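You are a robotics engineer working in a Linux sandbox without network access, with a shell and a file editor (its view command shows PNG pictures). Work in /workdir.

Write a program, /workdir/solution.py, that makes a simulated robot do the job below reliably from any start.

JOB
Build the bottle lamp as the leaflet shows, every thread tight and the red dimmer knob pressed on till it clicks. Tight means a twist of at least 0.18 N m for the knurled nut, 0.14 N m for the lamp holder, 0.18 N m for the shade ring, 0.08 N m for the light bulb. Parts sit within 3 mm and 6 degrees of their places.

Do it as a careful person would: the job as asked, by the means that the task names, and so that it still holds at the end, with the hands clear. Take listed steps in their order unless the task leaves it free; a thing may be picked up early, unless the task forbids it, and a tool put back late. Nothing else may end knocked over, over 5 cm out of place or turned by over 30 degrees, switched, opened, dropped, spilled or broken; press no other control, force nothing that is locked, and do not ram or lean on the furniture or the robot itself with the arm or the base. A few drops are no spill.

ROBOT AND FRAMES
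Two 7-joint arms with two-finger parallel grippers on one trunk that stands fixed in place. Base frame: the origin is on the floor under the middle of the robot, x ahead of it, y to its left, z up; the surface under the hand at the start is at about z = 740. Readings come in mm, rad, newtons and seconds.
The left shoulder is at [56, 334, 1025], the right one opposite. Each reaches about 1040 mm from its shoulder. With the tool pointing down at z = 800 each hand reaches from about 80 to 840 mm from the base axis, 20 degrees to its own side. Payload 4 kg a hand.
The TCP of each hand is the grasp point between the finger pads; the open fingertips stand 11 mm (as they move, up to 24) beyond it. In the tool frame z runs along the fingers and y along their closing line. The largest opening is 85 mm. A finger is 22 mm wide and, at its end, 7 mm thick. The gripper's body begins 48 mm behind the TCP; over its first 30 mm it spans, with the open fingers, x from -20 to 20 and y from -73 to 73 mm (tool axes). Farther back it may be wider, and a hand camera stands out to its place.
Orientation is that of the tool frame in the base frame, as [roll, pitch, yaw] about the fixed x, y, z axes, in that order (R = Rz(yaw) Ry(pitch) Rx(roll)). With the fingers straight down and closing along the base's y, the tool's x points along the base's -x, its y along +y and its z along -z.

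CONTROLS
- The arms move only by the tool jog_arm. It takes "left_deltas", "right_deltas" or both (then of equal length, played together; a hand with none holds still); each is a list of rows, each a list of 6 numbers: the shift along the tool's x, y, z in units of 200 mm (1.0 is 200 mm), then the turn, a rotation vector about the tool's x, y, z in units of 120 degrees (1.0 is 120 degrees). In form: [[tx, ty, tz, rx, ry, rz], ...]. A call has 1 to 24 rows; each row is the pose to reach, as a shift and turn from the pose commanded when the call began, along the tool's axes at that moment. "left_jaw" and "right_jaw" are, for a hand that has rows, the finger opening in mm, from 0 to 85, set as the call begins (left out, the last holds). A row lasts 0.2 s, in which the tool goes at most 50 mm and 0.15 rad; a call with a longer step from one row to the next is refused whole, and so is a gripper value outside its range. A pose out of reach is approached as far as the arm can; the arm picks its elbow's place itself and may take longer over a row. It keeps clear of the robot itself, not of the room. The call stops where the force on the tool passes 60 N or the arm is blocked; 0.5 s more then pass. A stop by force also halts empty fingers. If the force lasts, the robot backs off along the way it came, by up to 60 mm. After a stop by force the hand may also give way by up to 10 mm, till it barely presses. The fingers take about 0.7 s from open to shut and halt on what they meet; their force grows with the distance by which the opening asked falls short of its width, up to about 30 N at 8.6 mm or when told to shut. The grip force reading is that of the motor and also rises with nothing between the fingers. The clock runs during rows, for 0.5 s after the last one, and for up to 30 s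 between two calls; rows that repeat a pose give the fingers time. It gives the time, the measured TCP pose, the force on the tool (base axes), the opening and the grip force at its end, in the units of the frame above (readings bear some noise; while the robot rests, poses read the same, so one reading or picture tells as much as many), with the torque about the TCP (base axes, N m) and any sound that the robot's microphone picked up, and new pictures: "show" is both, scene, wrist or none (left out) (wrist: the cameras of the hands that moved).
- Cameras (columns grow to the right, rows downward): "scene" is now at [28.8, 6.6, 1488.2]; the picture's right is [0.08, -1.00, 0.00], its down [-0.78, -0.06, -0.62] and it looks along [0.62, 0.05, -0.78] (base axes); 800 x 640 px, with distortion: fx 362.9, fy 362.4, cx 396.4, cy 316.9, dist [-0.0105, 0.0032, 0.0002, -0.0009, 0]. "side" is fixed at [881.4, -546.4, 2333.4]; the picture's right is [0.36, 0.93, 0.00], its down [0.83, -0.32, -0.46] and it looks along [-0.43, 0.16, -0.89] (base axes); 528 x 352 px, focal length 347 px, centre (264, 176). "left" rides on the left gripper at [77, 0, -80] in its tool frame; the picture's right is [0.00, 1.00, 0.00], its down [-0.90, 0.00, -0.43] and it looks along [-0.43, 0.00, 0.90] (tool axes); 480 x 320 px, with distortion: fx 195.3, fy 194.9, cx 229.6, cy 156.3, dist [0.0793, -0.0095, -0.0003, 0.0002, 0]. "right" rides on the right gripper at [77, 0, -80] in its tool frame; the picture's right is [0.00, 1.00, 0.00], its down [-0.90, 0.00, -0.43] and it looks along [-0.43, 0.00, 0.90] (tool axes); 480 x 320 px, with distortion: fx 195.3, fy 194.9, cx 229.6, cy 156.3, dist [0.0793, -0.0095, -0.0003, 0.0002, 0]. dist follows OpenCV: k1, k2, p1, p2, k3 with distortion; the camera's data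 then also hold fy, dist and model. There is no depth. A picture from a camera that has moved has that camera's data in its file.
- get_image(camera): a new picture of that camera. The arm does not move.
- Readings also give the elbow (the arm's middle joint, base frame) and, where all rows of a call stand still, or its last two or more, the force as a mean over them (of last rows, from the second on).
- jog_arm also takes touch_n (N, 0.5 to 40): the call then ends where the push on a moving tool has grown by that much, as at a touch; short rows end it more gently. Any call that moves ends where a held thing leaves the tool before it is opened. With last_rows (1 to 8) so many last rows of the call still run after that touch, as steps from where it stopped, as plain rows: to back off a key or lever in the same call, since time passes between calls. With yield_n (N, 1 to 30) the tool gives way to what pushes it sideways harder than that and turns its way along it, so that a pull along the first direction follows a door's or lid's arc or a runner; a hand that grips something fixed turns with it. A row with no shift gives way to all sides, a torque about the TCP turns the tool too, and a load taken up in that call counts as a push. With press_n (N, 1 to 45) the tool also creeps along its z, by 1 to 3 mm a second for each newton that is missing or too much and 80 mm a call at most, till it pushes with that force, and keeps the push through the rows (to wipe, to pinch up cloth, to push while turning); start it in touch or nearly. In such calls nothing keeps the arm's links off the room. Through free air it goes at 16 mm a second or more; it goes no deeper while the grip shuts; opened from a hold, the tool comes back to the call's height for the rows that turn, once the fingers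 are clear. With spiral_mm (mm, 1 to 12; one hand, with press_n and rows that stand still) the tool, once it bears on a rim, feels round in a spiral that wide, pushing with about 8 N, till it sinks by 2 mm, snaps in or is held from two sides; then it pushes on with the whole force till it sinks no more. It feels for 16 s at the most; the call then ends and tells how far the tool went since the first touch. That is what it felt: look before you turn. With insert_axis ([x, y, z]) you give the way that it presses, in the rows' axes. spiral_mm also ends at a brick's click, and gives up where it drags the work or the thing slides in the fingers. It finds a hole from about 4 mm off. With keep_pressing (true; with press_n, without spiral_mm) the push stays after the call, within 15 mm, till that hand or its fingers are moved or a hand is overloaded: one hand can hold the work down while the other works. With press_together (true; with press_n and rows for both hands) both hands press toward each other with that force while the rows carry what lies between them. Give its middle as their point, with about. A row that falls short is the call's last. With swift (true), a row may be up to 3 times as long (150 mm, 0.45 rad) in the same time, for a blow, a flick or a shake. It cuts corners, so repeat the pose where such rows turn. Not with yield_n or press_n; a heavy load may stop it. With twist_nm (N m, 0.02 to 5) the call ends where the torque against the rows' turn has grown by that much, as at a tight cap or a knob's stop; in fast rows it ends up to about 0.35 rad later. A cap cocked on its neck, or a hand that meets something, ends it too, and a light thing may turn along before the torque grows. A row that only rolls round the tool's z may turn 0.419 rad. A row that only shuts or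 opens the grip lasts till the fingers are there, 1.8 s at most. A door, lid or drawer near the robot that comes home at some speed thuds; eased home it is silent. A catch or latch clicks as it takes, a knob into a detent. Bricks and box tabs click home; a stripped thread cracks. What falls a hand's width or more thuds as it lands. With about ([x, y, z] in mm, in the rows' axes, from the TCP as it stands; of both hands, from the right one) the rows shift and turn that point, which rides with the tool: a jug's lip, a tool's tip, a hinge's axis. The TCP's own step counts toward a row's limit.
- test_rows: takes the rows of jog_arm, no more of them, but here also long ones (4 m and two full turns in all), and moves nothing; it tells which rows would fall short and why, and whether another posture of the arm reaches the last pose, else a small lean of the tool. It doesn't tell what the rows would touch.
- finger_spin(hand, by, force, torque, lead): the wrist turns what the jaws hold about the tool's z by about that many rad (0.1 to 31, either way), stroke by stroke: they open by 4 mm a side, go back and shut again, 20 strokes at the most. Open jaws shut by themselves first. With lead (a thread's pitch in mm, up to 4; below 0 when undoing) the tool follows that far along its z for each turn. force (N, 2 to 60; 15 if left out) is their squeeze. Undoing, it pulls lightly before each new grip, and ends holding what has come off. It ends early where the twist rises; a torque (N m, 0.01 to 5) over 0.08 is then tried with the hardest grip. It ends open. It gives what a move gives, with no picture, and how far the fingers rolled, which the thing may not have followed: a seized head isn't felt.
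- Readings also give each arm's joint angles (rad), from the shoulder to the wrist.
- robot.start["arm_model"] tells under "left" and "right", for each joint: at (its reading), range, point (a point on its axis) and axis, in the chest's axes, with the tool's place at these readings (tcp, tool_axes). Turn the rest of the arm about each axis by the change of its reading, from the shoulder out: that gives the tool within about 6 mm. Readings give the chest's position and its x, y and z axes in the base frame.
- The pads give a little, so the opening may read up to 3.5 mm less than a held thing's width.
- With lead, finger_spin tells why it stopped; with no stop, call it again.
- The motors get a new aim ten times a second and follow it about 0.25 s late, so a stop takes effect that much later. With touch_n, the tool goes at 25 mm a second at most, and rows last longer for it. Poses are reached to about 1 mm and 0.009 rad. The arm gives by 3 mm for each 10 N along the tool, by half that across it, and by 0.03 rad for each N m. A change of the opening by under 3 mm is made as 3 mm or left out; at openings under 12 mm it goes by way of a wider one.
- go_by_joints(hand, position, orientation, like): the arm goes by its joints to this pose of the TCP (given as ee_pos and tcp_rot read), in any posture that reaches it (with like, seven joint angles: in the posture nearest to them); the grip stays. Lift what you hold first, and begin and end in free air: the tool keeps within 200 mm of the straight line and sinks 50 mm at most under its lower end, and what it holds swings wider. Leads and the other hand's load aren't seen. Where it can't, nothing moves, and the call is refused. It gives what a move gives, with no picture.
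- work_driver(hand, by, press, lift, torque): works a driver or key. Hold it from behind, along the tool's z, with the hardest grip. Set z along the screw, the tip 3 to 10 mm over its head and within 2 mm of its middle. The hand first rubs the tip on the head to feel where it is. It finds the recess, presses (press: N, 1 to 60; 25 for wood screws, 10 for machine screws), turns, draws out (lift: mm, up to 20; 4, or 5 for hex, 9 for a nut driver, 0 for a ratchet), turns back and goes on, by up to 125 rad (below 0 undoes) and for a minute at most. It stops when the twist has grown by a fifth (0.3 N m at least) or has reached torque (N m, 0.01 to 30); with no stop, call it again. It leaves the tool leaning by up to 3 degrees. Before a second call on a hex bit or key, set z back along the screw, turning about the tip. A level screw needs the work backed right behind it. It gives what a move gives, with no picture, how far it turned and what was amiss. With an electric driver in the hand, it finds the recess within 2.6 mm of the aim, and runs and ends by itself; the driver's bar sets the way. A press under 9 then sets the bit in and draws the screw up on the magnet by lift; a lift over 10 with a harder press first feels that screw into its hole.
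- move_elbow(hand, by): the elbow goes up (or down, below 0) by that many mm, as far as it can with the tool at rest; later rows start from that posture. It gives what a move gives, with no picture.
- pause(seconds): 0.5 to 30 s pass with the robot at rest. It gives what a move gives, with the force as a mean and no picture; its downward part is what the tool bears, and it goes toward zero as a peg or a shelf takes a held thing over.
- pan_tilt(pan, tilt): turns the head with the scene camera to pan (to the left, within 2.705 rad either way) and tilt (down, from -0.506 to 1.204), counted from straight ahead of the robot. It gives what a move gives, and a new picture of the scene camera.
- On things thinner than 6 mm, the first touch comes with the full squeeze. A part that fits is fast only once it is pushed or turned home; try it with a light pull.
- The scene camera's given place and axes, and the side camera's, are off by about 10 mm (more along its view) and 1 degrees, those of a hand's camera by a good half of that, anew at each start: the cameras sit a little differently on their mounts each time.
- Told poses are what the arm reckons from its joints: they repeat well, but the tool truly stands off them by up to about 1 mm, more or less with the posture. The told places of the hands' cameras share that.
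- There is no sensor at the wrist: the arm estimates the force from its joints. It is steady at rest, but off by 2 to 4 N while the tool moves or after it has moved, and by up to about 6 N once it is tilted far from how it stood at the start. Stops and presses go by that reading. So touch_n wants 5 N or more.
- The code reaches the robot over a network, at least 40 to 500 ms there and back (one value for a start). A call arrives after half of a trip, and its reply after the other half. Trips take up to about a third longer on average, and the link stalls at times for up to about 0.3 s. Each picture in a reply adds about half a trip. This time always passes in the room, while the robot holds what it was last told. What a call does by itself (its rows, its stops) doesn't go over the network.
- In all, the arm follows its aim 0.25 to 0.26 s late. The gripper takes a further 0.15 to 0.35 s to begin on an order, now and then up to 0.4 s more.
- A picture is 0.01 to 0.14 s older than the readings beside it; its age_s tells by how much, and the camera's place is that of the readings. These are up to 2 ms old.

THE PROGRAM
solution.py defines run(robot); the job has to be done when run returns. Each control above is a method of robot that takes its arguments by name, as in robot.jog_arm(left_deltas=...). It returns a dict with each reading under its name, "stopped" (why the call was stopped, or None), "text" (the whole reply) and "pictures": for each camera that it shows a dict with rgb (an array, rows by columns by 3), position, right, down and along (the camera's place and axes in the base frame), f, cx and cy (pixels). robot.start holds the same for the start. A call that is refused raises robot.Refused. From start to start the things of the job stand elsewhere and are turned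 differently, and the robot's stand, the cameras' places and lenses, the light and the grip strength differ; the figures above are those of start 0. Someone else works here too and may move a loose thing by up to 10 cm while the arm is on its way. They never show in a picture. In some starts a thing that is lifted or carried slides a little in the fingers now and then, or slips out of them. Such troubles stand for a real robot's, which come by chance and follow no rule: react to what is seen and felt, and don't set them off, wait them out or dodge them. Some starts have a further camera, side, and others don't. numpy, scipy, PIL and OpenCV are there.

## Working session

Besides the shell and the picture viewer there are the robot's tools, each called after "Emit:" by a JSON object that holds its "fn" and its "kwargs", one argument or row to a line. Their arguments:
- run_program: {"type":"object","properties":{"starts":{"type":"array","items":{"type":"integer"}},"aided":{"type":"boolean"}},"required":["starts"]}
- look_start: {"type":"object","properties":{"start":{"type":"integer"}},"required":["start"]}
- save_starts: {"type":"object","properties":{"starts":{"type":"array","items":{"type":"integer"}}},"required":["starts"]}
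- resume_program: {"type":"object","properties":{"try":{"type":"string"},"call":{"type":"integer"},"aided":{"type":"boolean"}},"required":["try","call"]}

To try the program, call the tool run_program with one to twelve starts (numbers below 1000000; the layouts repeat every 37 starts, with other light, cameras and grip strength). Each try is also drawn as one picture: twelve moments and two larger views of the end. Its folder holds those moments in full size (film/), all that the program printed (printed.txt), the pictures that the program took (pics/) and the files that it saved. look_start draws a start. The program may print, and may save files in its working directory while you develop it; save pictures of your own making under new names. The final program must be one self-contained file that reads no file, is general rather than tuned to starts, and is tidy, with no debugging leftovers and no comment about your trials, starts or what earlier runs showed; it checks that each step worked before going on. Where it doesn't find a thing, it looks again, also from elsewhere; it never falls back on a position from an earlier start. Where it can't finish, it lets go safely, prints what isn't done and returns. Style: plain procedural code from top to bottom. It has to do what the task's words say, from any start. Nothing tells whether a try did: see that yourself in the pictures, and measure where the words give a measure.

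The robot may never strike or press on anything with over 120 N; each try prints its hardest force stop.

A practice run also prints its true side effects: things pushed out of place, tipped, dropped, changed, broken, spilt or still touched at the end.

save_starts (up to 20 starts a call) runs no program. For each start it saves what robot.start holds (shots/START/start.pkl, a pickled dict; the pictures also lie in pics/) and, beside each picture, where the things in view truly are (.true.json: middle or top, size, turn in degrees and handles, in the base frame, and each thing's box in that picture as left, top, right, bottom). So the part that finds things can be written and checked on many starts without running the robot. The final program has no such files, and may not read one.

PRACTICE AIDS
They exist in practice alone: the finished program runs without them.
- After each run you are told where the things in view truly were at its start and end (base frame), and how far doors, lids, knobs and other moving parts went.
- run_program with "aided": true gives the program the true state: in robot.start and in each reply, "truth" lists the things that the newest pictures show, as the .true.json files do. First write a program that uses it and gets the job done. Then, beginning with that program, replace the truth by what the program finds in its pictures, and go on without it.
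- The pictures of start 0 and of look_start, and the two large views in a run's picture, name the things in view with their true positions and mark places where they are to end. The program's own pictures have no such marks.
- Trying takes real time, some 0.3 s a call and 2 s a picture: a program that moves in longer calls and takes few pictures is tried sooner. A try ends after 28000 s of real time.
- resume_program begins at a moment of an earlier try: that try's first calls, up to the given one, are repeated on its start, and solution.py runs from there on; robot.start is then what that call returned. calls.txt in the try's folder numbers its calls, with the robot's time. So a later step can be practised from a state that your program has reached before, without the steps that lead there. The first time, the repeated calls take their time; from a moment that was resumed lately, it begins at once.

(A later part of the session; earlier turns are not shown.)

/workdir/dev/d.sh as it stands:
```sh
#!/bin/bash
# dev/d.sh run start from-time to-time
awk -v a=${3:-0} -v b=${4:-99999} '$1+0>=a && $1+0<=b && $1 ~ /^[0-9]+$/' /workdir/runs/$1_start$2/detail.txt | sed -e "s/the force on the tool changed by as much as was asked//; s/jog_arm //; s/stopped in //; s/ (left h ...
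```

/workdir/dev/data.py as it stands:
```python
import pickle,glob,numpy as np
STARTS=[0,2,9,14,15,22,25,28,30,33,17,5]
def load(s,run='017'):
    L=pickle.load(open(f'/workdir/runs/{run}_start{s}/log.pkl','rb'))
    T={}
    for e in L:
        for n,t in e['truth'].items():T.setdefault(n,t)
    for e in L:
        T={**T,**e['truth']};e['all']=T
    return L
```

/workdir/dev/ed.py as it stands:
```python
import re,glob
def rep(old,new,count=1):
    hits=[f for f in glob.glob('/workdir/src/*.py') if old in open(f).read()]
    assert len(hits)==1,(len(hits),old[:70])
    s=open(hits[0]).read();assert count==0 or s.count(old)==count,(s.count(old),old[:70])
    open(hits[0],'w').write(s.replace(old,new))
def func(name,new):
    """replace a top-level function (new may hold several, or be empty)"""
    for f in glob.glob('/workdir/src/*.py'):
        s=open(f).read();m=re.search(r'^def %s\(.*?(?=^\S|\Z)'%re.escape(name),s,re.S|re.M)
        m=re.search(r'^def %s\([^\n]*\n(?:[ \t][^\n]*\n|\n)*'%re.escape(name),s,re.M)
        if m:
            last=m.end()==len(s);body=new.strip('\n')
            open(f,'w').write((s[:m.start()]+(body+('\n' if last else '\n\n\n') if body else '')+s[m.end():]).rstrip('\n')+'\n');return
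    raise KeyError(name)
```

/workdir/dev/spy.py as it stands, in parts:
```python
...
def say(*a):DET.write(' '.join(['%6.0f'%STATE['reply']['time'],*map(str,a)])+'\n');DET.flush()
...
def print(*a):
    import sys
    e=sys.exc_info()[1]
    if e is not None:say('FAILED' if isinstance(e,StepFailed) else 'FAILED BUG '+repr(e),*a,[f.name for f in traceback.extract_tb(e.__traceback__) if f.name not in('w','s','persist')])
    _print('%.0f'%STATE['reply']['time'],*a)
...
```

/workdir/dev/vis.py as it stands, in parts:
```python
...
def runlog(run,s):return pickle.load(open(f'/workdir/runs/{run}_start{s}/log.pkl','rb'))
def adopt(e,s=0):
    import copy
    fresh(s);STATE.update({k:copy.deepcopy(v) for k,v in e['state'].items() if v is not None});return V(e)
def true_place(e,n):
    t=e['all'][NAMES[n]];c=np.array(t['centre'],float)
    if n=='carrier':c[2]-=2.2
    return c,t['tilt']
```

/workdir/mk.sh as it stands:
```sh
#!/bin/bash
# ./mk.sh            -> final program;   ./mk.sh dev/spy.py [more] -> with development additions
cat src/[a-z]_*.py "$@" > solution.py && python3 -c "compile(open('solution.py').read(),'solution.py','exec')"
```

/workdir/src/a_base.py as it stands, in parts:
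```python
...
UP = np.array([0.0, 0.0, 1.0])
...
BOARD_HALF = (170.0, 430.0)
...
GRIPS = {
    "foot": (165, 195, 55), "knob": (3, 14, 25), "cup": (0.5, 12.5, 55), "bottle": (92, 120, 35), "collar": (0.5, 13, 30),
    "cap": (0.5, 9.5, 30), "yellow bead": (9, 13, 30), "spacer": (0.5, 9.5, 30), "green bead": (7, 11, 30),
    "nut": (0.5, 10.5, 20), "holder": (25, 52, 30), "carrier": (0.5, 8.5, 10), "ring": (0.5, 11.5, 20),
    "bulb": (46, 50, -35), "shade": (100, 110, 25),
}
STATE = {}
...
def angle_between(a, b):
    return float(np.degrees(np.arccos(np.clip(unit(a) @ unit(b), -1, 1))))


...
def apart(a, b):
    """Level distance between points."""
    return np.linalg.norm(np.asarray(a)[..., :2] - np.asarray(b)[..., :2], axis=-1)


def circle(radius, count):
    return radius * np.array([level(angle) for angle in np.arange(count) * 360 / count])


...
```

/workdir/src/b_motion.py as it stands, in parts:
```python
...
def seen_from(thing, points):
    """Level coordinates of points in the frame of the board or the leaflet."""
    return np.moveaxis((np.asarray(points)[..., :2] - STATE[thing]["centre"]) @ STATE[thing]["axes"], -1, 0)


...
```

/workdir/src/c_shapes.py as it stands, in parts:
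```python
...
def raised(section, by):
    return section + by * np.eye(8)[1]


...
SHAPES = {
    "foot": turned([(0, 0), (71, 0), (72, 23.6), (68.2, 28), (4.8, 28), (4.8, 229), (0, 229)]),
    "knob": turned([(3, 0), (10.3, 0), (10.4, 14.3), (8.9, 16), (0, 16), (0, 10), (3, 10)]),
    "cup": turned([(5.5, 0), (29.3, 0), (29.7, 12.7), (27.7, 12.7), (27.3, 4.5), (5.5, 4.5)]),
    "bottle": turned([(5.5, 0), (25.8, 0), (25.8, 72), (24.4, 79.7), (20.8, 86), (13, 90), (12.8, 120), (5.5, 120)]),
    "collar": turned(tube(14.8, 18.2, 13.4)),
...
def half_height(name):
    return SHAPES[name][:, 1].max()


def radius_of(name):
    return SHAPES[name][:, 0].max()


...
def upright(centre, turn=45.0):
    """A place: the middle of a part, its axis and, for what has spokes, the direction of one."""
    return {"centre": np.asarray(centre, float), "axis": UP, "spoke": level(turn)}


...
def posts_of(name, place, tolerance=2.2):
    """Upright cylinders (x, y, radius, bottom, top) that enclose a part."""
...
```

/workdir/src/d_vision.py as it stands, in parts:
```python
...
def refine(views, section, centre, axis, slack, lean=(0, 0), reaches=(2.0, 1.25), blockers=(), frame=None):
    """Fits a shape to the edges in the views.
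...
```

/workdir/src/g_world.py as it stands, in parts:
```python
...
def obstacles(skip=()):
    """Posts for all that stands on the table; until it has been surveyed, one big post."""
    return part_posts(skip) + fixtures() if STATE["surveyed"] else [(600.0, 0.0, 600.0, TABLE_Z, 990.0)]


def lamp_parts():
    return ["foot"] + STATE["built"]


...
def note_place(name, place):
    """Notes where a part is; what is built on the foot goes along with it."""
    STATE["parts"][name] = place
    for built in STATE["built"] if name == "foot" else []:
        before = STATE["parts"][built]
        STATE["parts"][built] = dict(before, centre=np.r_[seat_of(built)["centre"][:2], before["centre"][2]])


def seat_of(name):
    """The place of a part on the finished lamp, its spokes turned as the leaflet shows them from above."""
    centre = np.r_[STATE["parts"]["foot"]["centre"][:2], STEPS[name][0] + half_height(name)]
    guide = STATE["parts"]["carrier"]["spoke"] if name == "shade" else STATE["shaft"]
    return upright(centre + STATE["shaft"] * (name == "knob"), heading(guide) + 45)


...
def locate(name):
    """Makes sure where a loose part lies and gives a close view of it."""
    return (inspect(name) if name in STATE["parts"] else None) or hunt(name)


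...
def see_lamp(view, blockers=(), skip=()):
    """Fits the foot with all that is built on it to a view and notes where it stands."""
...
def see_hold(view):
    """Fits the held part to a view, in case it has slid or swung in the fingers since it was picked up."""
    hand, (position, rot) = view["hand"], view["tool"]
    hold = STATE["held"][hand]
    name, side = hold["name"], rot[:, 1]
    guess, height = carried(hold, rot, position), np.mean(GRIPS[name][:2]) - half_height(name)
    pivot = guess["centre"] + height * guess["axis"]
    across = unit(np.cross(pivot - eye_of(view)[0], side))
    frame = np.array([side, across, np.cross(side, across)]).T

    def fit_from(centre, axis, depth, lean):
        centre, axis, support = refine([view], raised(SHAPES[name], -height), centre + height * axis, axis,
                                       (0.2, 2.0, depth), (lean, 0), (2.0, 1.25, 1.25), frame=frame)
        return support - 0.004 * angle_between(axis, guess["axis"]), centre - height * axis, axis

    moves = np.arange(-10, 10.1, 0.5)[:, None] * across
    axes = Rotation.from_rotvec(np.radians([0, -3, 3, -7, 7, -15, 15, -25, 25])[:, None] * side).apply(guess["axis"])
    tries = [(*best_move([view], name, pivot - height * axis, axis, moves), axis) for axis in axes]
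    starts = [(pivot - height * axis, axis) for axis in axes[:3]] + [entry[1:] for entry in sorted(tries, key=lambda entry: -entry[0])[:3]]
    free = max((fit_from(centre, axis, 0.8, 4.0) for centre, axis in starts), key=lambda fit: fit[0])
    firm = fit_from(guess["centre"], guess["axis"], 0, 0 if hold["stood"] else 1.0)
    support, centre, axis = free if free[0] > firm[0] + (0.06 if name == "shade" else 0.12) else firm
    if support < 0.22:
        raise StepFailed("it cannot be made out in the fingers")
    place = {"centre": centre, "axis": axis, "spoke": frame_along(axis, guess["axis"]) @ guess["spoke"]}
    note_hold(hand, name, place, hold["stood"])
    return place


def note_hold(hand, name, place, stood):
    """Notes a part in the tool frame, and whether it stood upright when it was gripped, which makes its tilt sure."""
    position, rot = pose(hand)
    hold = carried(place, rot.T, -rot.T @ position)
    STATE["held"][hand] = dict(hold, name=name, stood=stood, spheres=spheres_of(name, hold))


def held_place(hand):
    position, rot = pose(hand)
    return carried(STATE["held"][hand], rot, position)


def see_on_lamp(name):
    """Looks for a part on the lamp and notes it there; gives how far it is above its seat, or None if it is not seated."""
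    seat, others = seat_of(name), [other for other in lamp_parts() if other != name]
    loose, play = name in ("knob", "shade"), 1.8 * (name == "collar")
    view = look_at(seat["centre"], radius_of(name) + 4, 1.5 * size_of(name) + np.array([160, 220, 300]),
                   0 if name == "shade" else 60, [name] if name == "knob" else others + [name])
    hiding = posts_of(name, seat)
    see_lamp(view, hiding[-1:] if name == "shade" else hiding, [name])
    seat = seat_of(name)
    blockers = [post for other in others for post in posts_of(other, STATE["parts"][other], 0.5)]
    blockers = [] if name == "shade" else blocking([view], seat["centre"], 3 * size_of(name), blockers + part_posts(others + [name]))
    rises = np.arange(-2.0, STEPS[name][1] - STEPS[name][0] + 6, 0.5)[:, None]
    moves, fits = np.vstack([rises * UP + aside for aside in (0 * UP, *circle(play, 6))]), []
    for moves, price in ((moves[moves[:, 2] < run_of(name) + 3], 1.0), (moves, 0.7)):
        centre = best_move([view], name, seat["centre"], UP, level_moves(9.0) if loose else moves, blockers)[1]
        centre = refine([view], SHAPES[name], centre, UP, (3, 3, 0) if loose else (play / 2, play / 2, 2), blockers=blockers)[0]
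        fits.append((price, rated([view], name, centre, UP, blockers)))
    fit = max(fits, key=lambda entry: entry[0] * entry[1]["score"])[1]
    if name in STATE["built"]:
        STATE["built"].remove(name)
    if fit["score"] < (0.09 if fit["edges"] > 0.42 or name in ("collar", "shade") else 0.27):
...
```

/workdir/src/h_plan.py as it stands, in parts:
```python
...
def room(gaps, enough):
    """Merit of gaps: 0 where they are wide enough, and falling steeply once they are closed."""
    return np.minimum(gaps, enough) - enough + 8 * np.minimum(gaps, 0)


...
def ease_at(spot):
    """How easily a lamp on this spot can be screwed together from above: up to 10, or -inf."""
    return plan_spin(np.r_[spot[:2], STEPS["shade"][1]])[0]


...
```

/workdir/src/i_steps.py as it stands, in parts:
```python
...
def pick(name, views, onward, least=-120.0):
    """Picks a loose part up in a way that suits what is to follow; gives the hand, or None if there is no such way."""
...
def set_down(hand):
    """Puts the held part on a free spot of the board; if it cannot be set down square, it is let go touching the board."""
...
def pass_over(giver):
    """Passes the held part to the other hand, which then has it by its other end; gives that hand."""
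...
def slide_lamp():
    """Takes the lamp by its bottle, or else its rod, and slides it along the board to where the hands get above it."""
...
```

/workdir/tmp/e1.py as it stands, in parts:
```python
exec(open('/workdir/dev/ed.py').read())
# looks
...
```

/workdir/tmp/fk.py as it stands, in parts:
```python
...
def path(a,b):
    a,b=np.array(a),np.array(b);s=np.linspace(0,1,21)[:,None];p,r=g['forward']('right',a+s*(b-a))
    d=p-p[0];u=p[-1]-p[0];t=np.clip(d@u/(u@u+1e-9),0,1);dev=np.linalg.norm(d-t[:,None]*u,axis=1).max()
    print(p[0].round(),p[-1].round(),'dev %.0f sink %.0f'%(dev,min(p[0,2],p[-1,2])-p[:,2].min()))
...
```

```bash
cd /workdir && python3 - <<'EOF'
import pickle
rows=[r for f in ('tmp/ol1.pkl','tmp/ol2.pkl') for r in pickle.load(open(f,'rb'))]
for r in rows:
    if r[1]==0 and r[5] is None:print(r[0],r[2],'%.2f %.2f'%r[3:5],'%.1f'%r[6],r[7:])
EOF
export OMP_NUM_THREADS=1 OPENBLAS_NUM_THREADS=1; A=$(for r in 021 022; do for d in runs/${r}_start*; do echo -n "$r:${d##*start} "; done; done); ONLY=shade python3 tmp/replay.py hold,lamp $A 2>&1 | sed 's/  */ /g' | cut -c1-170
```

```text
shade 30 0.08 0.68 0.0 ('022', 16, 81)
shade 30 0.23 0.80 0.0 ('022', 32, 78)
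shade 30 0.09 0.70 0.0 ('022', 32, 79)
bulb 80 0.05 0.19 297.7 ('020', 15, 72)
bulb 80 0.05 0.14 296.5 ('020', 15, 73)
bulb 80 0.19 0.27 -9.0 ('020', 15, 82)
bulb 80 0.20 0.27 -9.0 ('020', 15, 83)
bulb 80 0.09 0.18 304.7 ('020', 17, 70)
bulb 80 0.09 0.17 303.4 ('020', 17, 71)
shade 30 0.24 0.56 0.0 ('021', 6, 90)
shade 30 0.18 0.47 0.0 ('021', 6, 91)
shade 30 0.21 0.61 0.0 ('021', 6, 92)
shade 30 0.16 0.57 0.0 ('021', 6, 96)
12#74 shade hold prior -0.3 -0.1 -0.2 t 0 | fit -0.2 -0.3 -0.2 t 0 | 0.65 alt 0.65
12#75 shade on lamp 0.0 true 0 0.13 0.74 -0.3 -0.1 0.0 t 0 foot [0.5 0.8]
14#86 shade hold prior 1.6 0.3 0.6 t 0 | fit 0.7 0.1 1.0 t 0 | 0.54 alt 0.55
14#87 shade on lamp 0.0 true 0 0.16 0.63 0.2 0.8 0.0 t 0 foot [1. 1.7]
15#77 shade hold prior 1.0 -1.3 1.1 t -1 | fit 0.9 -1.0 1.1 t -1 | 0.58 alt 0.65
15#78 shade on lamp 0.0 true 0 0.19 0.73 0.1 0.2 0.0 t 0 foot [0.8 0.5]
19#79 shade hold prior -0.9 0.4 -0.7 t 0 | fit -1.1 0.2 -0.7 t 0 | 0.54 alt 0.59
19#80 shade on lamp 0.0 true 0 0.22 0.60 -0.3 1.2 0.0 t 0 foot [0.5 1.7]
20#80 shade hold prior -0.1 -0.1 -0.3 t 0 | fit 0.2 -0.3 -1.0 t 0 | 0.52 alt 0.61
20#81 shade on lamp 0.0 true 0 0.18 0.59 0.8 -0.2 0.0 t 0 foot [2.1 0.9]
25#74 shade hold prior 0.5 -0.5 0.3 t 0 | fit 0.0 -0.4 3.5 t 0 !! | 0.61 alt 0.78
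25#75 shade on lamp 0.0 true 0 0.16 0.65 0.1 -0.2 0.0 t 0 foot [1.5 0.5]
26#74 shade hold prior 0.3 0.9 2.5 t -2 !! | fit -0.9 0.2 3.3 t -0 !! | 0.56 alt 0.79
26#75 shade on lamp 0.0 true 0 0.23 0.73 -0.6 0.9 0.0 t 0 foot [0.1 1.7]
28#84 shade hold prior -0.6 0.2 -0.5 t 0 | fit -0.7 -0.2 -0.4 t 0 | 0.58 alt 0.62
28#85 shade on lamp 0.0 true 0 0.21 0.68 -0.5 0.4 0.0 t 0 foot [0.6 0.4]
30#79 shade hold prior 0.1 -1.2 -0.8 t -1 | fit -0.0 -1.0 -0.9 t -1 | 0.58 alt 0.63
30#80 shade on lamp 0.0 true 0 0.22 0.81 0.2 -0.9 0.0 t 0 foot [-0.6 -0.9]
33#77 shade hold prior 0.6 1.2 -0.4 t 0 | fit 0.1 0.5 -0.3 t 0 | 0.56 alt 0.55
33#78 shade on lamp 0.0 true 0 0.20 0.57 0.6 0.9 0.0 t 0 foot [0.6 1.7]
6#89 shade hold prior -0.3 0.0 -1.7 t 1 | fit -0.1 0.3 -1.8 t 1 | 0.55 alt 0.57
6#90 shade on lamp None true 0 0.24 0.56 0.5 0.9 0.0 t 0 foot [-0.1 1.3]
6#91 shade on lamp None true 0 0.18 0.47 0.3 0.2 0.0 t 0 foot [0.2 0.6]
6#92 shade on lamp None true 0 0.21 0.61 0.6 0.0 0.0 t 0 foot [ 0.3 -0.2]
6#95 shade hold prior -0.2 -0.3 0.5 t 0 | fit 0.0 -0.1 0.5 t 0 | 0.65 alt 0.60
6#96 shade on lamp None true 0 0.16 0.57 -0.4 -0.3 0.0 t 0 foot [ 1.5 -0.3]
6#97 shade the lamp is not where it was
6#100 shade on lamp 0.0 true 0 0.14 0.56 0.1 0.3 0.0 t 0 foot [1.2 1.1]
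11#74 shade hold prior -0.1 -0.1 0.6 t 0 | fit 0.3 -0.1 0.5 t 0 | 0.57 alt 0.60
11#75 shade on lamp 0.0 true 0 0.17 0.70 -0.0 0.7 0.0 t 0 foot [1.2 0.1]
16#80 shade hold prior 0.7 0.3 0.2 t 0 | fit 0.2 0.4 0.4 t 0 | 0.57 alt 0.58
16#81 shade on lamp None true 0 0.08 0.68 0.7 0.0 0.0 t 0 foot [3. 0.7]
16#82 shade on lamp 0.0 true 0 0.20 0.75 1.1 0.7 0.0 t 0 foot [1.7 2.3]
18#77 shade hold prior 0.9 -0.2 -0.1 t -1 | fit 0.6 -0.4 -0.0 t -1 | 0.48 alt 0.55
18#78 shade on lamp 0.0 true 0 0.18 0.68 0.4 0.3 0.0 t 0 foot [-0.1 0.7]
21#76 shade hold prior 1.8 -0.1 0.4 t 0 | fit 1.5 -0.4 0.5 t 0 | 0.62 alt 0.62
21#77 shade on lamp 0.0 true 0 0.22 0.76 1.3 -0.8 0.0 t 0 foot [1.2 0.4]
23#79 shade hold prior -0.4 0.3 0.1 t 0 | fit 0.1 -0.1 2.2 t 0 | 0.60 alt 0.73
23#80 shade on lamp 0.0 true 0 0.16 0.74 0.5 1.4 0.0 t 0 foot [0.8 1.4]
24#80 shade hold prior -0.8 -0.0 0.2 t 0 | fit -0.7 -0.5 0.2 t 0 | 0.54 alt 0.56
24#81 shade on lamp 0.0 true 0 0.19 0.63 0.4 -1.0 0.0 t 0 foot [ 1.1 -2. ]
27#80 shade hold prior -0.4 0.5 0.5 t 0 | fit -0.0 0.4 0.4 t 0 | 0.54 alt 0.56
27#81 shade on lamp 0.0 true 0 0.17 0.65 0.3 0.2 0.0 t 0 foot [0.3 0.4]
29#77 shade hold prior -0.7 -0.5 1.4 t -1 | fit -0.8 -0.3 1.4 t -1 | 0.53 alt 0.56
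29#78 shade on lamp 0.0 true 0 0.12 0.59 0.2 -0.3 0.0 t 0 foot [ 1.8 -0.5]
31#80 shade hold prior 0.6 -0.8 -0.5 t 0 | fit 0.2 -1.0 -0.4 t 0 | 0.60 alt 0.64
31#81 shade on lamp 0.0 true 0 0.21 0.67 0.9 -0.5 0.0 t 0 foot [ 0.9 -0.5]
32#77 shade hold prior -0.1 -0.2 -0.4 t -1 | fit 0.4 2.1 1.5 t 1 | 0.53 alt 0.61
32#78 shade on lamp None true 0 0.23 0.80 0.5 0.1 0.0 t 0 foot [1. 0.4]
32#79 shade on lamp None true 0 0.09 0.70 0.6 -0.2 0.0 t 0 foot [ 1.7 -0.3]
32#80 shade on lamp 0.0 true 0 0.20 0.70 0.0 -0.1 0.0 t 0 foot [ 0.1 -0.8]
```

```bash
cd /workdir && cat dev/vis.py; sed -n 110,170p src/c_shapes.py; python3 - <<'EOF'
import pickle,glob,numpy as np
for d in sorted(glob.glob('runs/02[012]_start*')):
    L=pickle.load(open(d+'/log.pkl','rb'));e=L[-1]
    if e['step']!='shade':continue
    t=e['all'];f=np.array(t['lamp foot']['centre'])
    print(d[5:],' '.join('%s %.1f/%.0f'%(n.split()[-1],np.hypot(*(np.array(t[n]['centre'])-f)[:2]),t[n]['tilt'] if t[n]['tilt']<90 else 180-t[n]['tilt']) for n in ('lamp shade','light bulb','shade carrier','twine collar','brass neck cap','drilled bottle','brass foot cup')),'z %.1f'%t['lamp shade']['centre'][2])
print(t['lamp shade'])
EOF
```

```text
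import sys,time;sys.path.insert(0,'/workdir/dev')
import glob
for f in sorted(glob.glob('/workdir/src/[a-z]_*.py')):exec(compile(open(f).read(),f,'exec'))
from data import *;from mont import mont
np.set_printoptions(precision=2,suppress=True,linewidth=190)
NAMES={'foot':'lamp foot','knob':'dimmer knob','cup':'brass foot cup','bottle':'drilled bottle','collar':'twine collar','cap':'brass neck cap','yellow bead':'yellow wooden bead','spacer':'white spacer','green bead':'green wooden bead','nut':'knurled nut','holder':'lamp holder','carrier':'shade carrier','ring':'shade ring','bulb':'light bulb','shade':'lamp shade'}
SHORT={v:k for k,v in NAMES.items()}
def zero():STATE['mounts']={c:np.zeros(6) for c in('left','right','scene','side')}
zero();STATE['wood']={}
def V(e):return make_view(e['pic'],e['cam'],e['pose'],e['w'])
def tc(e,n):
    t=e['all'][NAMES[n]];c=np.array(t['centre'],float)
    if t['tilt']==0 and t['foot_top_z'][0]==749:c[2]=749+SHAPES[n][:,1].max()
    return c,t['tilt']
def crop(view,pts,lists,size=200,pad=8):
    px=project(view,pts);lo=px.min(0)-pad;hi=px.max(0)+pad;c=(lo+hi)/2;s=size/(hi-lo).max()
    M=np.array([[s,0,size/2-s*c[0]],[0,s,size/2-s*c[1]]])
    im=cv2.warpAffine(view['rgb'][:,:,::-1].astype(np.uint8),M,(size,size),flags=cv2.INTER_CUBIC)
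    for q,col in lists:
        for u in q@M[:,:2].T+M[:,2]:cv2.circle(im,(int(u[0]*16),int(u[1]*16)),14,col,-1,cv2.LINE_AA,4)
    return im
import os
if os.path.exists('/workdir/tmp/refcal_tool.pkl'):REF=pickle.load(open('/workdir/tmp/refcal_tool.pkl','rb'))
def useref(s):
    for h in HANDS:STATE['mounts'][h]=REF[s,h][:6].copy()
def overlay(v,sec,c,ax,size=200,edges=True):
    p,o,b=outline(v,sec,c,ax)
    if len(p)<3:return np.zeros((size,size,3),np.uint8)
    return crop(v,p,[(project(v,p),(0,0,255))],size)
RUNCAL=pickle.load(open('/workdir/tmp/runcal.pkl','rb'))
def usecal(s):
    STATE['mounts']=dict(RUNCAL[s][0]);STATE['board']=RUNCAL[s][1];STATE['wood']=RUNCAL[s][2] if len(RUNCAL[s])>2 else {}
def fresh(s=0):
    st=pickle.load(open(f'/workdir/shots/{s%37}/start.pkl','rb'))
    STATE.update({"reply":st,"arms": {hand: arm_model(st, hand) for hand in HANDS},"aim": {}, "parked": dict.fromkeys(HANDS, False), "held": {}, "clicked": False,
                  "pictures": {}, "parts": {}, "built": [], "fallen": set(), "lost at": {},
                  "surveyed": True, "looks": [], "lamp unsure": False, "setbacks": 0, "random": np.random.default_rng(1)})
def perr(n,pl,T):
    t=T.get(NAMES[n])
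    if t is None:return '?'
    c=np.array(t['centre'],float)
    if n=='carrier':c[2]-=2.2
    tilt=angle_between(pl['axis'],UP)
    dt=min(tilt,180-tilt)-min(t['tilt'],180-t['tilt']) if n in SYMMETRIC else tilt-t['tilt']
    d=pl['centre']-c
    return ' !%s %.0f'%(d.round(1),dt) if np.hypot(*d[:2])>2 or abs(d[2])>2.5 or abs(dt)>4 else ''
def runlog(run,s):return pickle.load(open(f'/workdir/runs/{run}_start{s}/log.pkl','rb'))
def adopt(e,s=0):
    import copy
    fresh(s);STATE.update({k:copy.deepcopy(v) for k,v in e['state'].items() if v is not None});return V(e)
def true_place(e,n):
    t=e['all'][NAMES[n]];c=np.array(t['centre'],float)
    if n=='carrier':c[2]-=2.2
    return c,t['tilt']
    """Stacked cylinders (radius, bottom, top) that enclose a turned shape within a tolerance."""
    heights = np.arange(section[:, 1].min() + 0.25, section[:, 1].max(), 0.5)
    found = []
    for height, radius in zip(heights, girth(section, heights)):
        if found and max(found[-1][0], radius) - min(found[-1][3], radius) < tolerance * (1 + radius / 30):
            found[-1] = [max(found[-1][0], radius), found[-1][1], height + 0.25, min(found[-1][3], radius)]
        else:
            found.append([radius, height - 0.25, height + 0.25, radius])
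    return np.array(found)[:, :3]


def spoke_points(name, place, radii):
    """Points on the four spokes of the carrier or the shade."""
    height = -2.5 if name == "carrier" else 33.0
    spokes = np.array([place["spoke"], np.cross(place["axis"], place["spoke"])])
    return place["centre"] + height * place["axis"] + (np.vstack([spokes, -spokes])[:, None] * np.array(radii)[:, None]).reshape(-1, 3)


def upright(centre, turn=45.0):
    """A place: the middle of a part, its axis and, for what has spokes, the direction of one."""
    return {"centre": np.asarray(centre, float), "axis": UP, "spoke": level(turn)}


def lying(centre, axis):
    return {"centre": centre, "axis": axis, "spoke": frame_along(axis)[:, 0]}


def carried(place, rot, position=0 * UP):
    """A place that is turned about the origin and then shifted."""
    return {"centre": position + rot @ place["centre"], "axis": rot @ place["axis"], "spoke": rot @ place["spoke"]}


def posts_of(name, place, tolerance=2.2):
    """Upright cylinders (x, y, radius, bottom, top) that enclose a part."""
    cosine = abs(place["axis"][2])
    sine = np.sqrt(max(1 - cosine ** 2, 0))
    posts = []
    for radius, bottom, top in slices(SHAPES[name], tolerance):
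        cuts = np.linspace(bottom, top, 2 + int((top - bottom) * sine / 12))
        for low, high in zip(cuts, cuts[1:]):
            x, y, z = place["centre"] + place["axis"] * (low + high) / 2
            extent = (high - low) / 2 * cosine + radius * sine
            posts.append((x, y, radius + (high - low) / 2 * sine * (0.25 + 0.75 * cosine), z - extent, z + extent))
    if name == "carrier":
        posts += [(x, y, 4.0, z - 2, z + 2) for x, y, z in spoke_points(name, place, np.arange(23, 76, 7))]
        posts += [(x, y, 5.0, z - 7, z + 7) for x, y, z in spoke_points(name, place, [78]) + 5 * place["axis"]]
    return posts


def spheres_of(name, place):
    """Spheres (x, y, z, radius) that stand for a part."""
    rows = []
    for x, y, radius, bottom, top in posts_of(name, upright(0 * UP, 0.0)):
        size = min(radius, max((top - bottom) / 2, 3.0), 14.0)
        ring = radius - size
        angles = np.linspace(0, 360, 1 + int(4 * ring / max(size, 6)), endpoint=False)
        heights = np.linspace(bottom + size, top - size, max(1, int(np.ceil((top - bottom) / (1.6 * max(size, 8))))))
        rows += [(*(np.array([x, y, height]) + ring * level(angle)), size) for angle in angles for height in heights]
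    rows = np.array(rows)
    frame = np.array([place["spoke"], np.cross(place["axis"], place["spoke"]), place["axis"]])
    return np.c_[place["centre"] + rows[:, :3] @ frame, rows[:, 3]]
020_start1 shade 0.0/0 bulb 0.0/0 carrier 1.0/0 collar 0.0/1 cap 0.0/0 bottle 0.0/0 cup 0.0/0 z 1053.0
020_start10 shade 1.0/0 bulb 0.0/0 carrier 0.0/0 collar 2.0/2 cap 0.0/0 bottle 1.0/0 cup 1.0/0 z 1053.0
020_start22 shade 1.0/0 bulb 0.0/0 carrier 1.0/0 collar 1.4/2 cap 1.0/0 bottle 0.0/0 cup 1.0/0 z 1053.0
020_start3 shade 1.4/0 bulb 0.0/0 carrier 0.0/0 collar 1.0/1 cap 1.4/0 bottle 1.0/0 cup 1.4/0 z 1053.0
020_start4 shade 0.0/0 bulb 0.0/0 carrier 0.0/0 collar 0.0/1 cap 0.0/0 bottle 1.0/0 cup 0.0/0 z 1053.0
020_start7 shade 0.0/0 bulb 0.0/0 carrier 1.0/0 collar 0.0/2 cap 1.0/0 bottle 0.0/0 cup 0.0/0 z 1053.0
020_start8 shade 3.0/0 bulb 0.0/0 carrier 1.0/0 collar 1.4/0 cap 1.4/0 bottle 1.4/0 cup 0.0/0 z 1053.0
021_start12 shade 0.0/0 bulb 0.0/0 carrier 1.4/0 collar 1.4/2 cap 1.0/0 bottle 1.0/0 cup 1.0/0 z 1053.0
021_start14 shade 1.0/0 bulb 0.0/0 carrier 1.4/0 collar 0.0/0 cap 0.0/0 bottle 0.0/0 cup 1.0/0 z 1053.0
021_start15 shade 1.4/0 bulb 0.0/0 carrier 0.0/0 collar 1.4/1 cap 0.0/0 bottle 0.0/0 cup 1.0/0 z 1053.0
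021_start19 shade 1.0/0 bulb 0.0/0 carrier 0.0/0 collar 0.0/1 cap 0.0/0 bottle 0.0/0 cup 0.0/0 z 1053.0
021_start20 shade 1.4/0 bulb 0.0/0 carrier 1.0/0 collar 1.0/1 cap 1.0/0 bottle 1.4/0 cup 1.0/0 z 1053.0
021_start25 shade 2.0/0 bulb 0.0/0 carrier 1.0/0 collar 1.4/2 cap 1.0/0 bottle 1.0/0 cup 1.0/0 z 1053.0
021_start26 shade 1.0/0 bulb 0.0/0 carrier 0.0/0 collar 1.0/1 cap 1.0/0 bottle 1.0/0 cup 1.4/0 z 1053.0
021_start28 shade 1.0/0 bulb 0.0/0 carrier 1.0/0 collar 1.0/0 cap 0.0/0 bottle 1.0/0 cup 1.0/0 z 1053.0
021_start30 shade 0.0/0 bulb 0.0/0 carrier 1.4/0 collar 2.2/3 cap 1.0/0 bottle 1.4/0 cup 1.0/0 z 1053.0
021_start33 shade 0.0/0 bulb 0.0/0 carrier 1.0/0 collar 1.0/0 cap 1.0/0 bottle 1.0/0 cup 1.0/0 z 1053.0
021_start6 shade 1.0/0 bulb 0.0/0 carrier 1.0/0 collar 0.0/0 cap 0.0/0 bottle 0.0/0 cup 0.0/0 z 1053.0
022_start11 shade 1.0/0 bulb 0.0/0 carrier 1.4/0 collar 1.0/2 cap 1.0/0 bottle 1.0/0 cup 1.0/0 z 1053.0
022_start16 shade 0.0/0 bulb 0.0/0 carrier 1.4/0 collar 2.0/2 cap 1.0/0 bottle 1.4/0 cup 1.4/0 z 1053.0
022_start18 shade 0.0/0 bulb 0.0/0 carrier 0.0/0 collar 0.0/0 cap 1.0/0 bottle 0.0/0 cup 1.0/0 z 1053.0
022_start21 shade 1.0/0 bulb 0.0/0 carrier 1.0/0 collar 1.0/0 cap 1.0/0 bottle 1.0/0 cup 0.0/0 z 1053.0
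022_start23 shade 1.0/0 bulb 0.0/0 carrier 1.4/0 collar 1.0/0 cap 0.0/0 bottle 1.0/0 cup 0.0/0 z 1053.0
022_start24 shade 0.0/0 bulb 0.0/0 carrier 1.0/0 collar 1.0/1 cap 1.0/0 bottle 1.4/0 cup 0.0/0 z 1053.0
022_start27 shade 0.0/0 bulb 0.0/0 carrier 1.0/0 collar 1.0/0 cap 1.0/0 bottle 1.0/0 cup 1.0/0 z 1053.0
022_start29 shade 2.0/0 bulb 0.0/0 carrier 1.0/0 collar 1.4/0 cap 1.0/0 bottle 1.4/0 cup 1.0/0 z 1053.0
022_start31 shade 1.0/0 bulb 0.0/0 carrier 0.0/0 collar 1.0/2 cap 0.0/0 bottle 0.0/0 cup 1.0/0 z 1053.0
022_start32 shade 2.0/0 bulb 0.0/0 carrier 0.0/0 collar 1.0/1 cap 0.0/0 bottle 0.0/0 cup 0.0/0 z 1053.0
{'name': 'lamp shade', 'centre': [536.0, 69.0, 1053.0], 'size': [140.0, 140.0, 116.0], 'yaw': -1.0, 'tilt': 0, 'foot_top_z': [995.0, 1111.0], 'time': None}
```

```bash
cd /workdir && cat > tmp/shade3.py <<'EOF'
exec(open('/workdir/dev/vis.py').read())
out={}
for d in [d for r in sys.argv[1:] for d in sorted(glob.glob('/workdir/runs/%s*'%r))]:
    run,s=os.path.basename(d).split('_start');s=int(s);L=runlog(run,s)
    for k,e in enumerate(L):
        if e['step']!='shade' or e['ctx'][-2:]!=['see_on_lamp','look_at'] or abs(e['pose'][1][2,2])<0.7:continue
        v=adopt(e,s);look_at=lambda *a,**k:v;got=[];_r=rated
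        if 'shade' in STATE['built']:STATE['built'].remove('shade')
        before=STATE['parts']['foot']['centre'].copy()
        def rated(*a):got.append(_r(*a));return got[-1]
        try:see_on_lamp('shade')
        except StepFailed:continue
        finally:rated=_r
        f=got[0]['centre'];T=(true_place(e,'shade')[0]-(true_place(e,'bulb')[0]+true_place(e,'foot')[0])/2)[:2]
        res={'now':STATE['parts']['foot']['centre'],'before':before}
        bl=posts_of('shade',got[0])[-1:]
        for tag,names in (('bulb',['bulb']),('top',['bulb','ring','carrier','holder'])):
            c=STATE['parts']['bulb']['centre'];sec=np.vstack([raised(SHAPES[n],STATE['parts'][n]['centre'][2]-c[2]) for n in names])
            res[tag],_,sup=refine([v],sec,c,UP,(3,3,0),blockers=bl)
        line='%s:%d#%d true %s '%(run,s,k,T)
        for tag,c in res.items():
            err=(f-c)[:2]-T;out.setdefault(tag,[]).append(err);line+=' %s %.1f'%(tag,np.hypot(*err))
        if max(np.hypot(*out[t][-1]) for t in out)>1.9:print(line,'sup %.2f'%sup)
for t,E in out.items():
    E=np.array(E);print(t,len(E),'mean',E.mean(0),'rms %.2f max %.1f'%(np.sqrt((E**2).sum(1).mean()),np.hypot(*E.T).max()))
EOF
export OMP_NUM_THREADS=1 OPENBLAS_NUM_THREADS=1; python3 tmp/shade3.py 020 021 022
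```

```text
021:6#90 true [-2.  2.]  now 0.7 before 2.5 bulb 0.3 top 0.3 sup 0.63
021:6#96 true [0. 1.]  now 1.9 before 0.6 bulb 1.4 top 2.6 sup 0.58
022:16#81 true [0. 0.]  now 2.4 before 1.0 bulb 0.9 top 2.4 sup 0.61
022:16#82 true [0. 0.]  now 1.7 before 1.9 bulb 0.7 top 0.6 sup 0.73
now 36 mean [-0.52 -0.29] rms 1.11 max 2.4
before 36 mean [-0.18 -0.03] rms 1.05 max 2.5
bulb 36 mean [-0.43  0.  ] rms 0.78 max 1.7
top 36 mean [-0.52  0.06] rms 1.01 max 2.6
```

```bash
cd /workdir && cat > tmp/shade4.py <<'EOF'
exec(open('/workdir/dev/vis.py').read())
import copy
out={}
for d in [d for r in sys.argv[1:] for d in sorted(glob.glob('/workdir/runs/%s*'%r))]:
    run,s=os.path.basename(d).split('_start');s=int(s);L=runlog(run,s)
    for k,e in enumerate(L):
        if e['step']!='shade' or e['ctx'][-1:]!=['line_up']:continue
        v=adopt(e,s);pose=lambda h:v['tool'];h=STATE['held'][v['hand']]
        if 'stood' not in h:
            j=max(j for j in range(k) if L[j]['ctx'][-1:]==['pick']);h['stood']=abs((L[j]['pose'][1].T@UP)@h['axis'])>0.9999
        stood=h['stood'];g=held_place(v['hand']);got=[];_r=refine
        def refine(*a,**k):got.append(_r(*a,**k));return got[-1]
        try:p=see_hold(v)
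        except StepFailed:continue
        finally:refine=_r
        hh=np.mean(GRIPS['shade'][:2])-half_height('shade')
        fr=max(got[:-1],key=lambda f:f[2]-0.004*angle_between(f[1],g['axis']));fi=got[-1]
        gain=fr[2]-0.004*angle_between(fr[1],g['axis'])-fi[2]+0.004*angle_between(fi[1],g['axis'])
        holds_={'prior':g['centre'],'firm':fi[0]-hh*fi[1],'free':fr[0]-hh*fr[1],'now':p['centre']}
        holds_['m.12']=holds_['free'] if gain>0.12 else holds_['firm']
        before=STATE['parts']['foot']['centre'].copy();bl=posts_of('shade',p)
        try:see_lamp(v,bl)
        except StepFailed:continue
        now=STATE['parts']['foot']['centre'].copy();c=STATE['parts']['bulb']['centre']
        b,_,sup=refine([v],SHAPES['bulb'],c,UP,(3,3,0),blockers=bl)
        lamps={'view':now,'before':before,'blend':(now+before)/2,'bulb':b,'bulb+':(b+now+before)/3}
        T=(true_place(e,'shade')[0]-(true_place(e,'bulb')[0]+true_place(e,'foot')[0])/2)[:2]
        for a,ca in holds_.items():
            for bb,cb in lamps.items():out.setdefault((a,bb),[]).append((ca-cb)[:2]-T)
        if gain>0.05:print(run,s,k,'stood',stood,'gain %.2f'%gain,{a:round(float(np.hypot(*out[a,'blend'][-1])),1) for a in holds_},'tilt',e['all']['lamp shade']['tilt'],'%.1f'%angle_between(fr[1],UP))
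for a in holds_:
    print('%-6s'%a,' | '.join('%s %.2f max %.1f'%(b,np.sqrt((np.array(out[a,b])**2).sum(1).mean()),np.hypot(*np.array(out[a,b]).T).max()) for b in lamps),len(out[a,'view']))
EOF
export OMP_NUM_THREADS=1 OPENBLAS_NUM_THREADS=1; python3 tmp/shade4.py 020 021 022
```

```text
020 3 85 stood True gain 0.21 {'prior': 2.4, 'firm': 1.7, 'free': 0.9, 'now': 0.9, 'm.12': 0.9} tilt 3 2.4
020 4 86 stood False gain 0.10 {'prior': 1.2, 'firm': 0.2, 'free': 0.6, 'now': 0.6, 'm.12': 0.2} tilt 2 2.0
020 8 77 stood True gain 0.11 {'prior': 3.2, 'firm': 2.6, 'free': 1.0, 'now': 1.0, 'm.12': 2.6} tilt 4 3.4
021 15 77 stood True gain 0.05 {'prior': 1.5, 'firm': 1.3, 'free': 2.5, 'now': 1.3, 'm.12': 1.3} tilt 1 4.3
021 19 79 stood True gain 0.05 {'prior': 1.8, 'firm': 2.1, 'free': 1.9, 'now': 2.1, 'm.12': 2.1} tilt 0 0.4
021 20 80 stood True gain 0.08 {'prior': 0.8, 'firm': 0.9, 'free': 0.7, 'now': 0.7, 'm.12': 0.9} tilt 0 0.3
021 25 74 stood True gain 0.17 {'prior': 0.3, 'firm': 0.7, 'free': 0.6, 'now': 0.6, 'm.12': 0.6} tilt 0 0.5
021 26 74 stood False gain 0.23 {'prior': 0.7, 'firm': 0.8, 'free': 1.3, 'now': 1.3, 'm.12': 1.3} tilt 2 1.8
022 18 77 stood False gain 0.05 {'prior': 0.8, 'firm': 0.5, 'free': 3.1, 'now': 0.5, 'm.12': 0.5} tilt 1 2.8
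022 23 79 stood True gain 0.14 {'prior': 1.8, 'firm': 1.4, 'free': 1.4, 'now': 1.4, 'm.12': 1.4} tilt 0 0.5
022 32 77 stood True gain 0.06 {'prior': 0.6, 'firm': 0.5, 'free': 2.2, 'now': 2.2, 'm.12': 0.5} tilt 1 2.1
prior  view 1.34 max 3.1 | before 1.69 max 3.7 | blend 1.29 max 3.2 | bulb 1.28 max 3.0 | bulb+ 1.23 max 3.1 29
firm   view 1.14 max 2.4 | before 1.53 max 3.2 | blend 1.07 max 2.6 | bulb 1.07 max 2.4 | bulb+ 1.00 max 2.5 29
free   view 1.27 max 3.4 | before 1.70 max 3.4 | blend 1.26 max 3.1 | bulb 1.25 max 3.4 | bulb+ 1.19 max 3.2 29
now    view 1.07 max 2.3 | before 1.53 max 3.2 | blend 1.04 max 2.2 | bulb 1.01 max 2.1 | bulb+ 0.95 max 2.2 29
m.12   view 1.10 max 2.4 | before 1.53 max 3.2 | blend 1.05 max 2.6 | bulb 1.03 max 2.4 | bulb+ 0.98 max 2.5 29
```

```bash
cd /workdir && python3 - <<'EOF'
exec(open('/workdir/dev/ed.py').read())
rep('''(0.06 if name == "shade" else 0.12)''','''(0.09 if name == "shade" else 0.12)''')
rep('''    see_lamp(view, hiding[-1:] if name == "shade" else hiding, [name])
    seat = seat_of(name)
''','''    see_lamp(view, hiding[-1:] if name == "shade" else hiding, [name])
    if name == "shade":
        bulb = refine([view], SHAPES["bulb"], STATE["parts"]["bulb"]["centre"], UP, (3, 3, 0), blockers=hiding[-1:])[0]
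        note_place("foot", upright(np.r_[bulb[:2], STATE["parts"]["foot"]["centre"][2]]))
    seat = seat_of(name)
''')
EOF
dev/d.sh 022 29 1120 1260 | cut -c1-170; cat tmp/path.py
```

```text
 1136 screw_down True 
 1140 look #66 l [ 476. -41. 1097.] [-140. -10. -0.] 
 1140 see_lamp err [0.8 0.5 0.5] tilt 0(0) 
 1140 see_on_lamp rise -0.5 ring err [ 0.8 0.5 -0.2] tilt 0(0) true [1001.0, 1013.0] 
 1140 STEP bulb
 1143 look #67 l [ 383. -154. 872.] [-140. -10. -0.] 
 1143 inspect bulb score 0.79 err [0.9 0.9 0.8] tilt 71(72) 
 1143 plan_grasp plan_placing left merit -11.6 phi -70 tool [-111. -0. -19.] jaw 58 
 1147 look #68 l [ 430. -127. 825.] [-111. 0. -19.] 
 1147 track True bulb score 0.69 err [0.7 0.5 0.8] tilt 71(72) 
 1154 grip True w 41.3 
 1156 FAILED bulb: no clear way for the left hand ['fit_part', 'put_on', 'line_up', 'travel', 'follow']
 1161 touch row 9 [352.2, -84.6, 785.4] F [-0.6, -0.7, 2.0] w 41.3
 1166 set_down left 
 1168 look #69 l [307. -96. 873.] [-160. -10. 0.] 
 1168 inspect bulb score 0.79 err [0.7 1. 0.8] tilt 71(72) 
 1168 plan_grasp plan_placing left merit -0.3 phi -70 tool [179. 1. -0.] jaw 58 
 1170 look #70 l [352. -86. 827.] [179. 1. -0.] 
 1170 track True bulb score 0.79 err [0.2 0.6 0.8] tilt 71(72) 
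 1177 grip True w 41.3 
 1191 look #71 l [ 463. 0. 1090.] [103. -70. -0.] 
 1191 see_hold bulb moved [0.2 0. 0.4] 0.9 deg err [ 0.3 0.1 -0.2] tilt 1(1) | prior err [0.1 0.4 0.1] tilt 0(1)
 1191 see_lamp err [ 0.1 -0.7 0.5] tilt 0(0) 
 1194 touch row 6 [488.8, -14.4, 1063.7] F [-2.3, 0.1, 1.5] w 41.3
 1196 lower_part True underside 1011.1 
 1205 look #72 l [ 510. 76. 1071.] [-100. 80. 0.] 
 1205 see_lamp err [ 0.1 -0. 0.5] tilt 0(0) 
 1205 see_on_lamp rise 7.8 bulb err [ 0.1 -0. -0.7] tilt 0(0) true [1011.0, 1080.0] 
 1212 look #73 l [ 492. -28. 1098.] [-45. -0. -0.] 
 1212 see_lamp err [-0.1 1. 0.5] tilt 0(0) 
 1217 finger_spin {} ['fingers rolled: 6.248'] [492.7, -27.8, 1065.6] F [-1.0, -0.9, 1.0] w 60.5
 1250 finger_spin {} ['fingers rolled: 6.248'] [492.1, -27.3, 1063.3] F [0.0, 0.1, 1.9] w 60.5
exec(open('/workdir/dev/vis.py').read())
def tool_angles(rot):
    a,r,p=Rotation.from_matrix(rot@np.diag([1.,-1,-1])).as_euler('ZXY',degrees=True);return np.array([a,-p,r]).round()
run,s=sys.argv[1].split(':');s=int(s);L=runlog(run,s);k=int(sys.argv[2])
adopt(L[k+1],s);h=L[k]['cam'];STATE['aim'][h]=L[k]['pose']
path=plan_path(h,L[k+1]['pose'],85);rows=thin_out(path[0],path)
el,wr,j=elbow_up(h,*stacked(rows))
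for i,(r,e,w,q) in enumerate(zip(rows,el,wr,j)):print(i+1,r[0].round(),tool_angles(r[1]),'elbow',e.round(),'wrist',w.round(),q.round(2))
print(STATE['board'],STATE['leaflet'],STATE['parts']['foot']['centre'])
```

```bash
cd /workdir && cat > dev/force.py <<'EOF'
def flip(name):
    hand=pick(name,[locate(name)],lambda h,n,hold:(0 if hold['axis'][2]<-0.99 else -np.inf,))
    if not hand:return say('NOTE no flip grasp')
    STATE['held'][hand]['axis']=-STATE['held'][hand]['axis']
    try:hand=pass_over(hand)
    finally:
        for h in STATE['held']:STATE['held'][h]['axis']=-STATE['held'][h]['axis'];note_hold(h,name,held_place(h),True)
    STATE['fallen'].add(name);set_down(hand)
def nudge(name):
    global way_to_slide
    old=way_to_slide
    def way_to_slide():
        foot, posts = STATE["parts"]["foot"]["centre"], np.array(obstacles(lamp_parts()))
        ways = circle(50.0,16)
        gaps = np.min([(apart((foot + share * ways)[:, None], posts) - posts[:, 2]).min(1) for share in (0.33, 0.67, 1)], axis=0)
        ease = np.array([min(ease_at(foot + way), 6.0) for way in ways])
        overhang = np.maximum(np.abs(seen_from("board", foot + ways).T) + 60 - BOARD_HALF, 0).sum(1)
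        w=ways[(3 * ease + room(gaps - radius_of("foot"), 10) - overhang+0.02*np.linalg.norm(foot+ways,axis=1)*-1).argmax()];say('NOTE way',w,foot);return w
    try:locate('foot');slide_lamp()
    finally:way_to_slide=old;STATE['lamp unsure']=True
DONE=set();_fit=fit_part
def fit_part(name):
    if name not in DONE:
        DONE.add(name)
        if name in('knob','cup','cap','carrier'):say('NOTE flipping');flip(name);say('NOTE flipped')
        if name in('bottle','spacer','bulb'):say('NOTE nudging');nudge(name)
    _fit(name)
EOF
./mk.sh dev/spy.py dev/force.py && python3 dev/smoke.py | tail -3
```

```text
0 robot time 0, cpu 33
smoke ok
```

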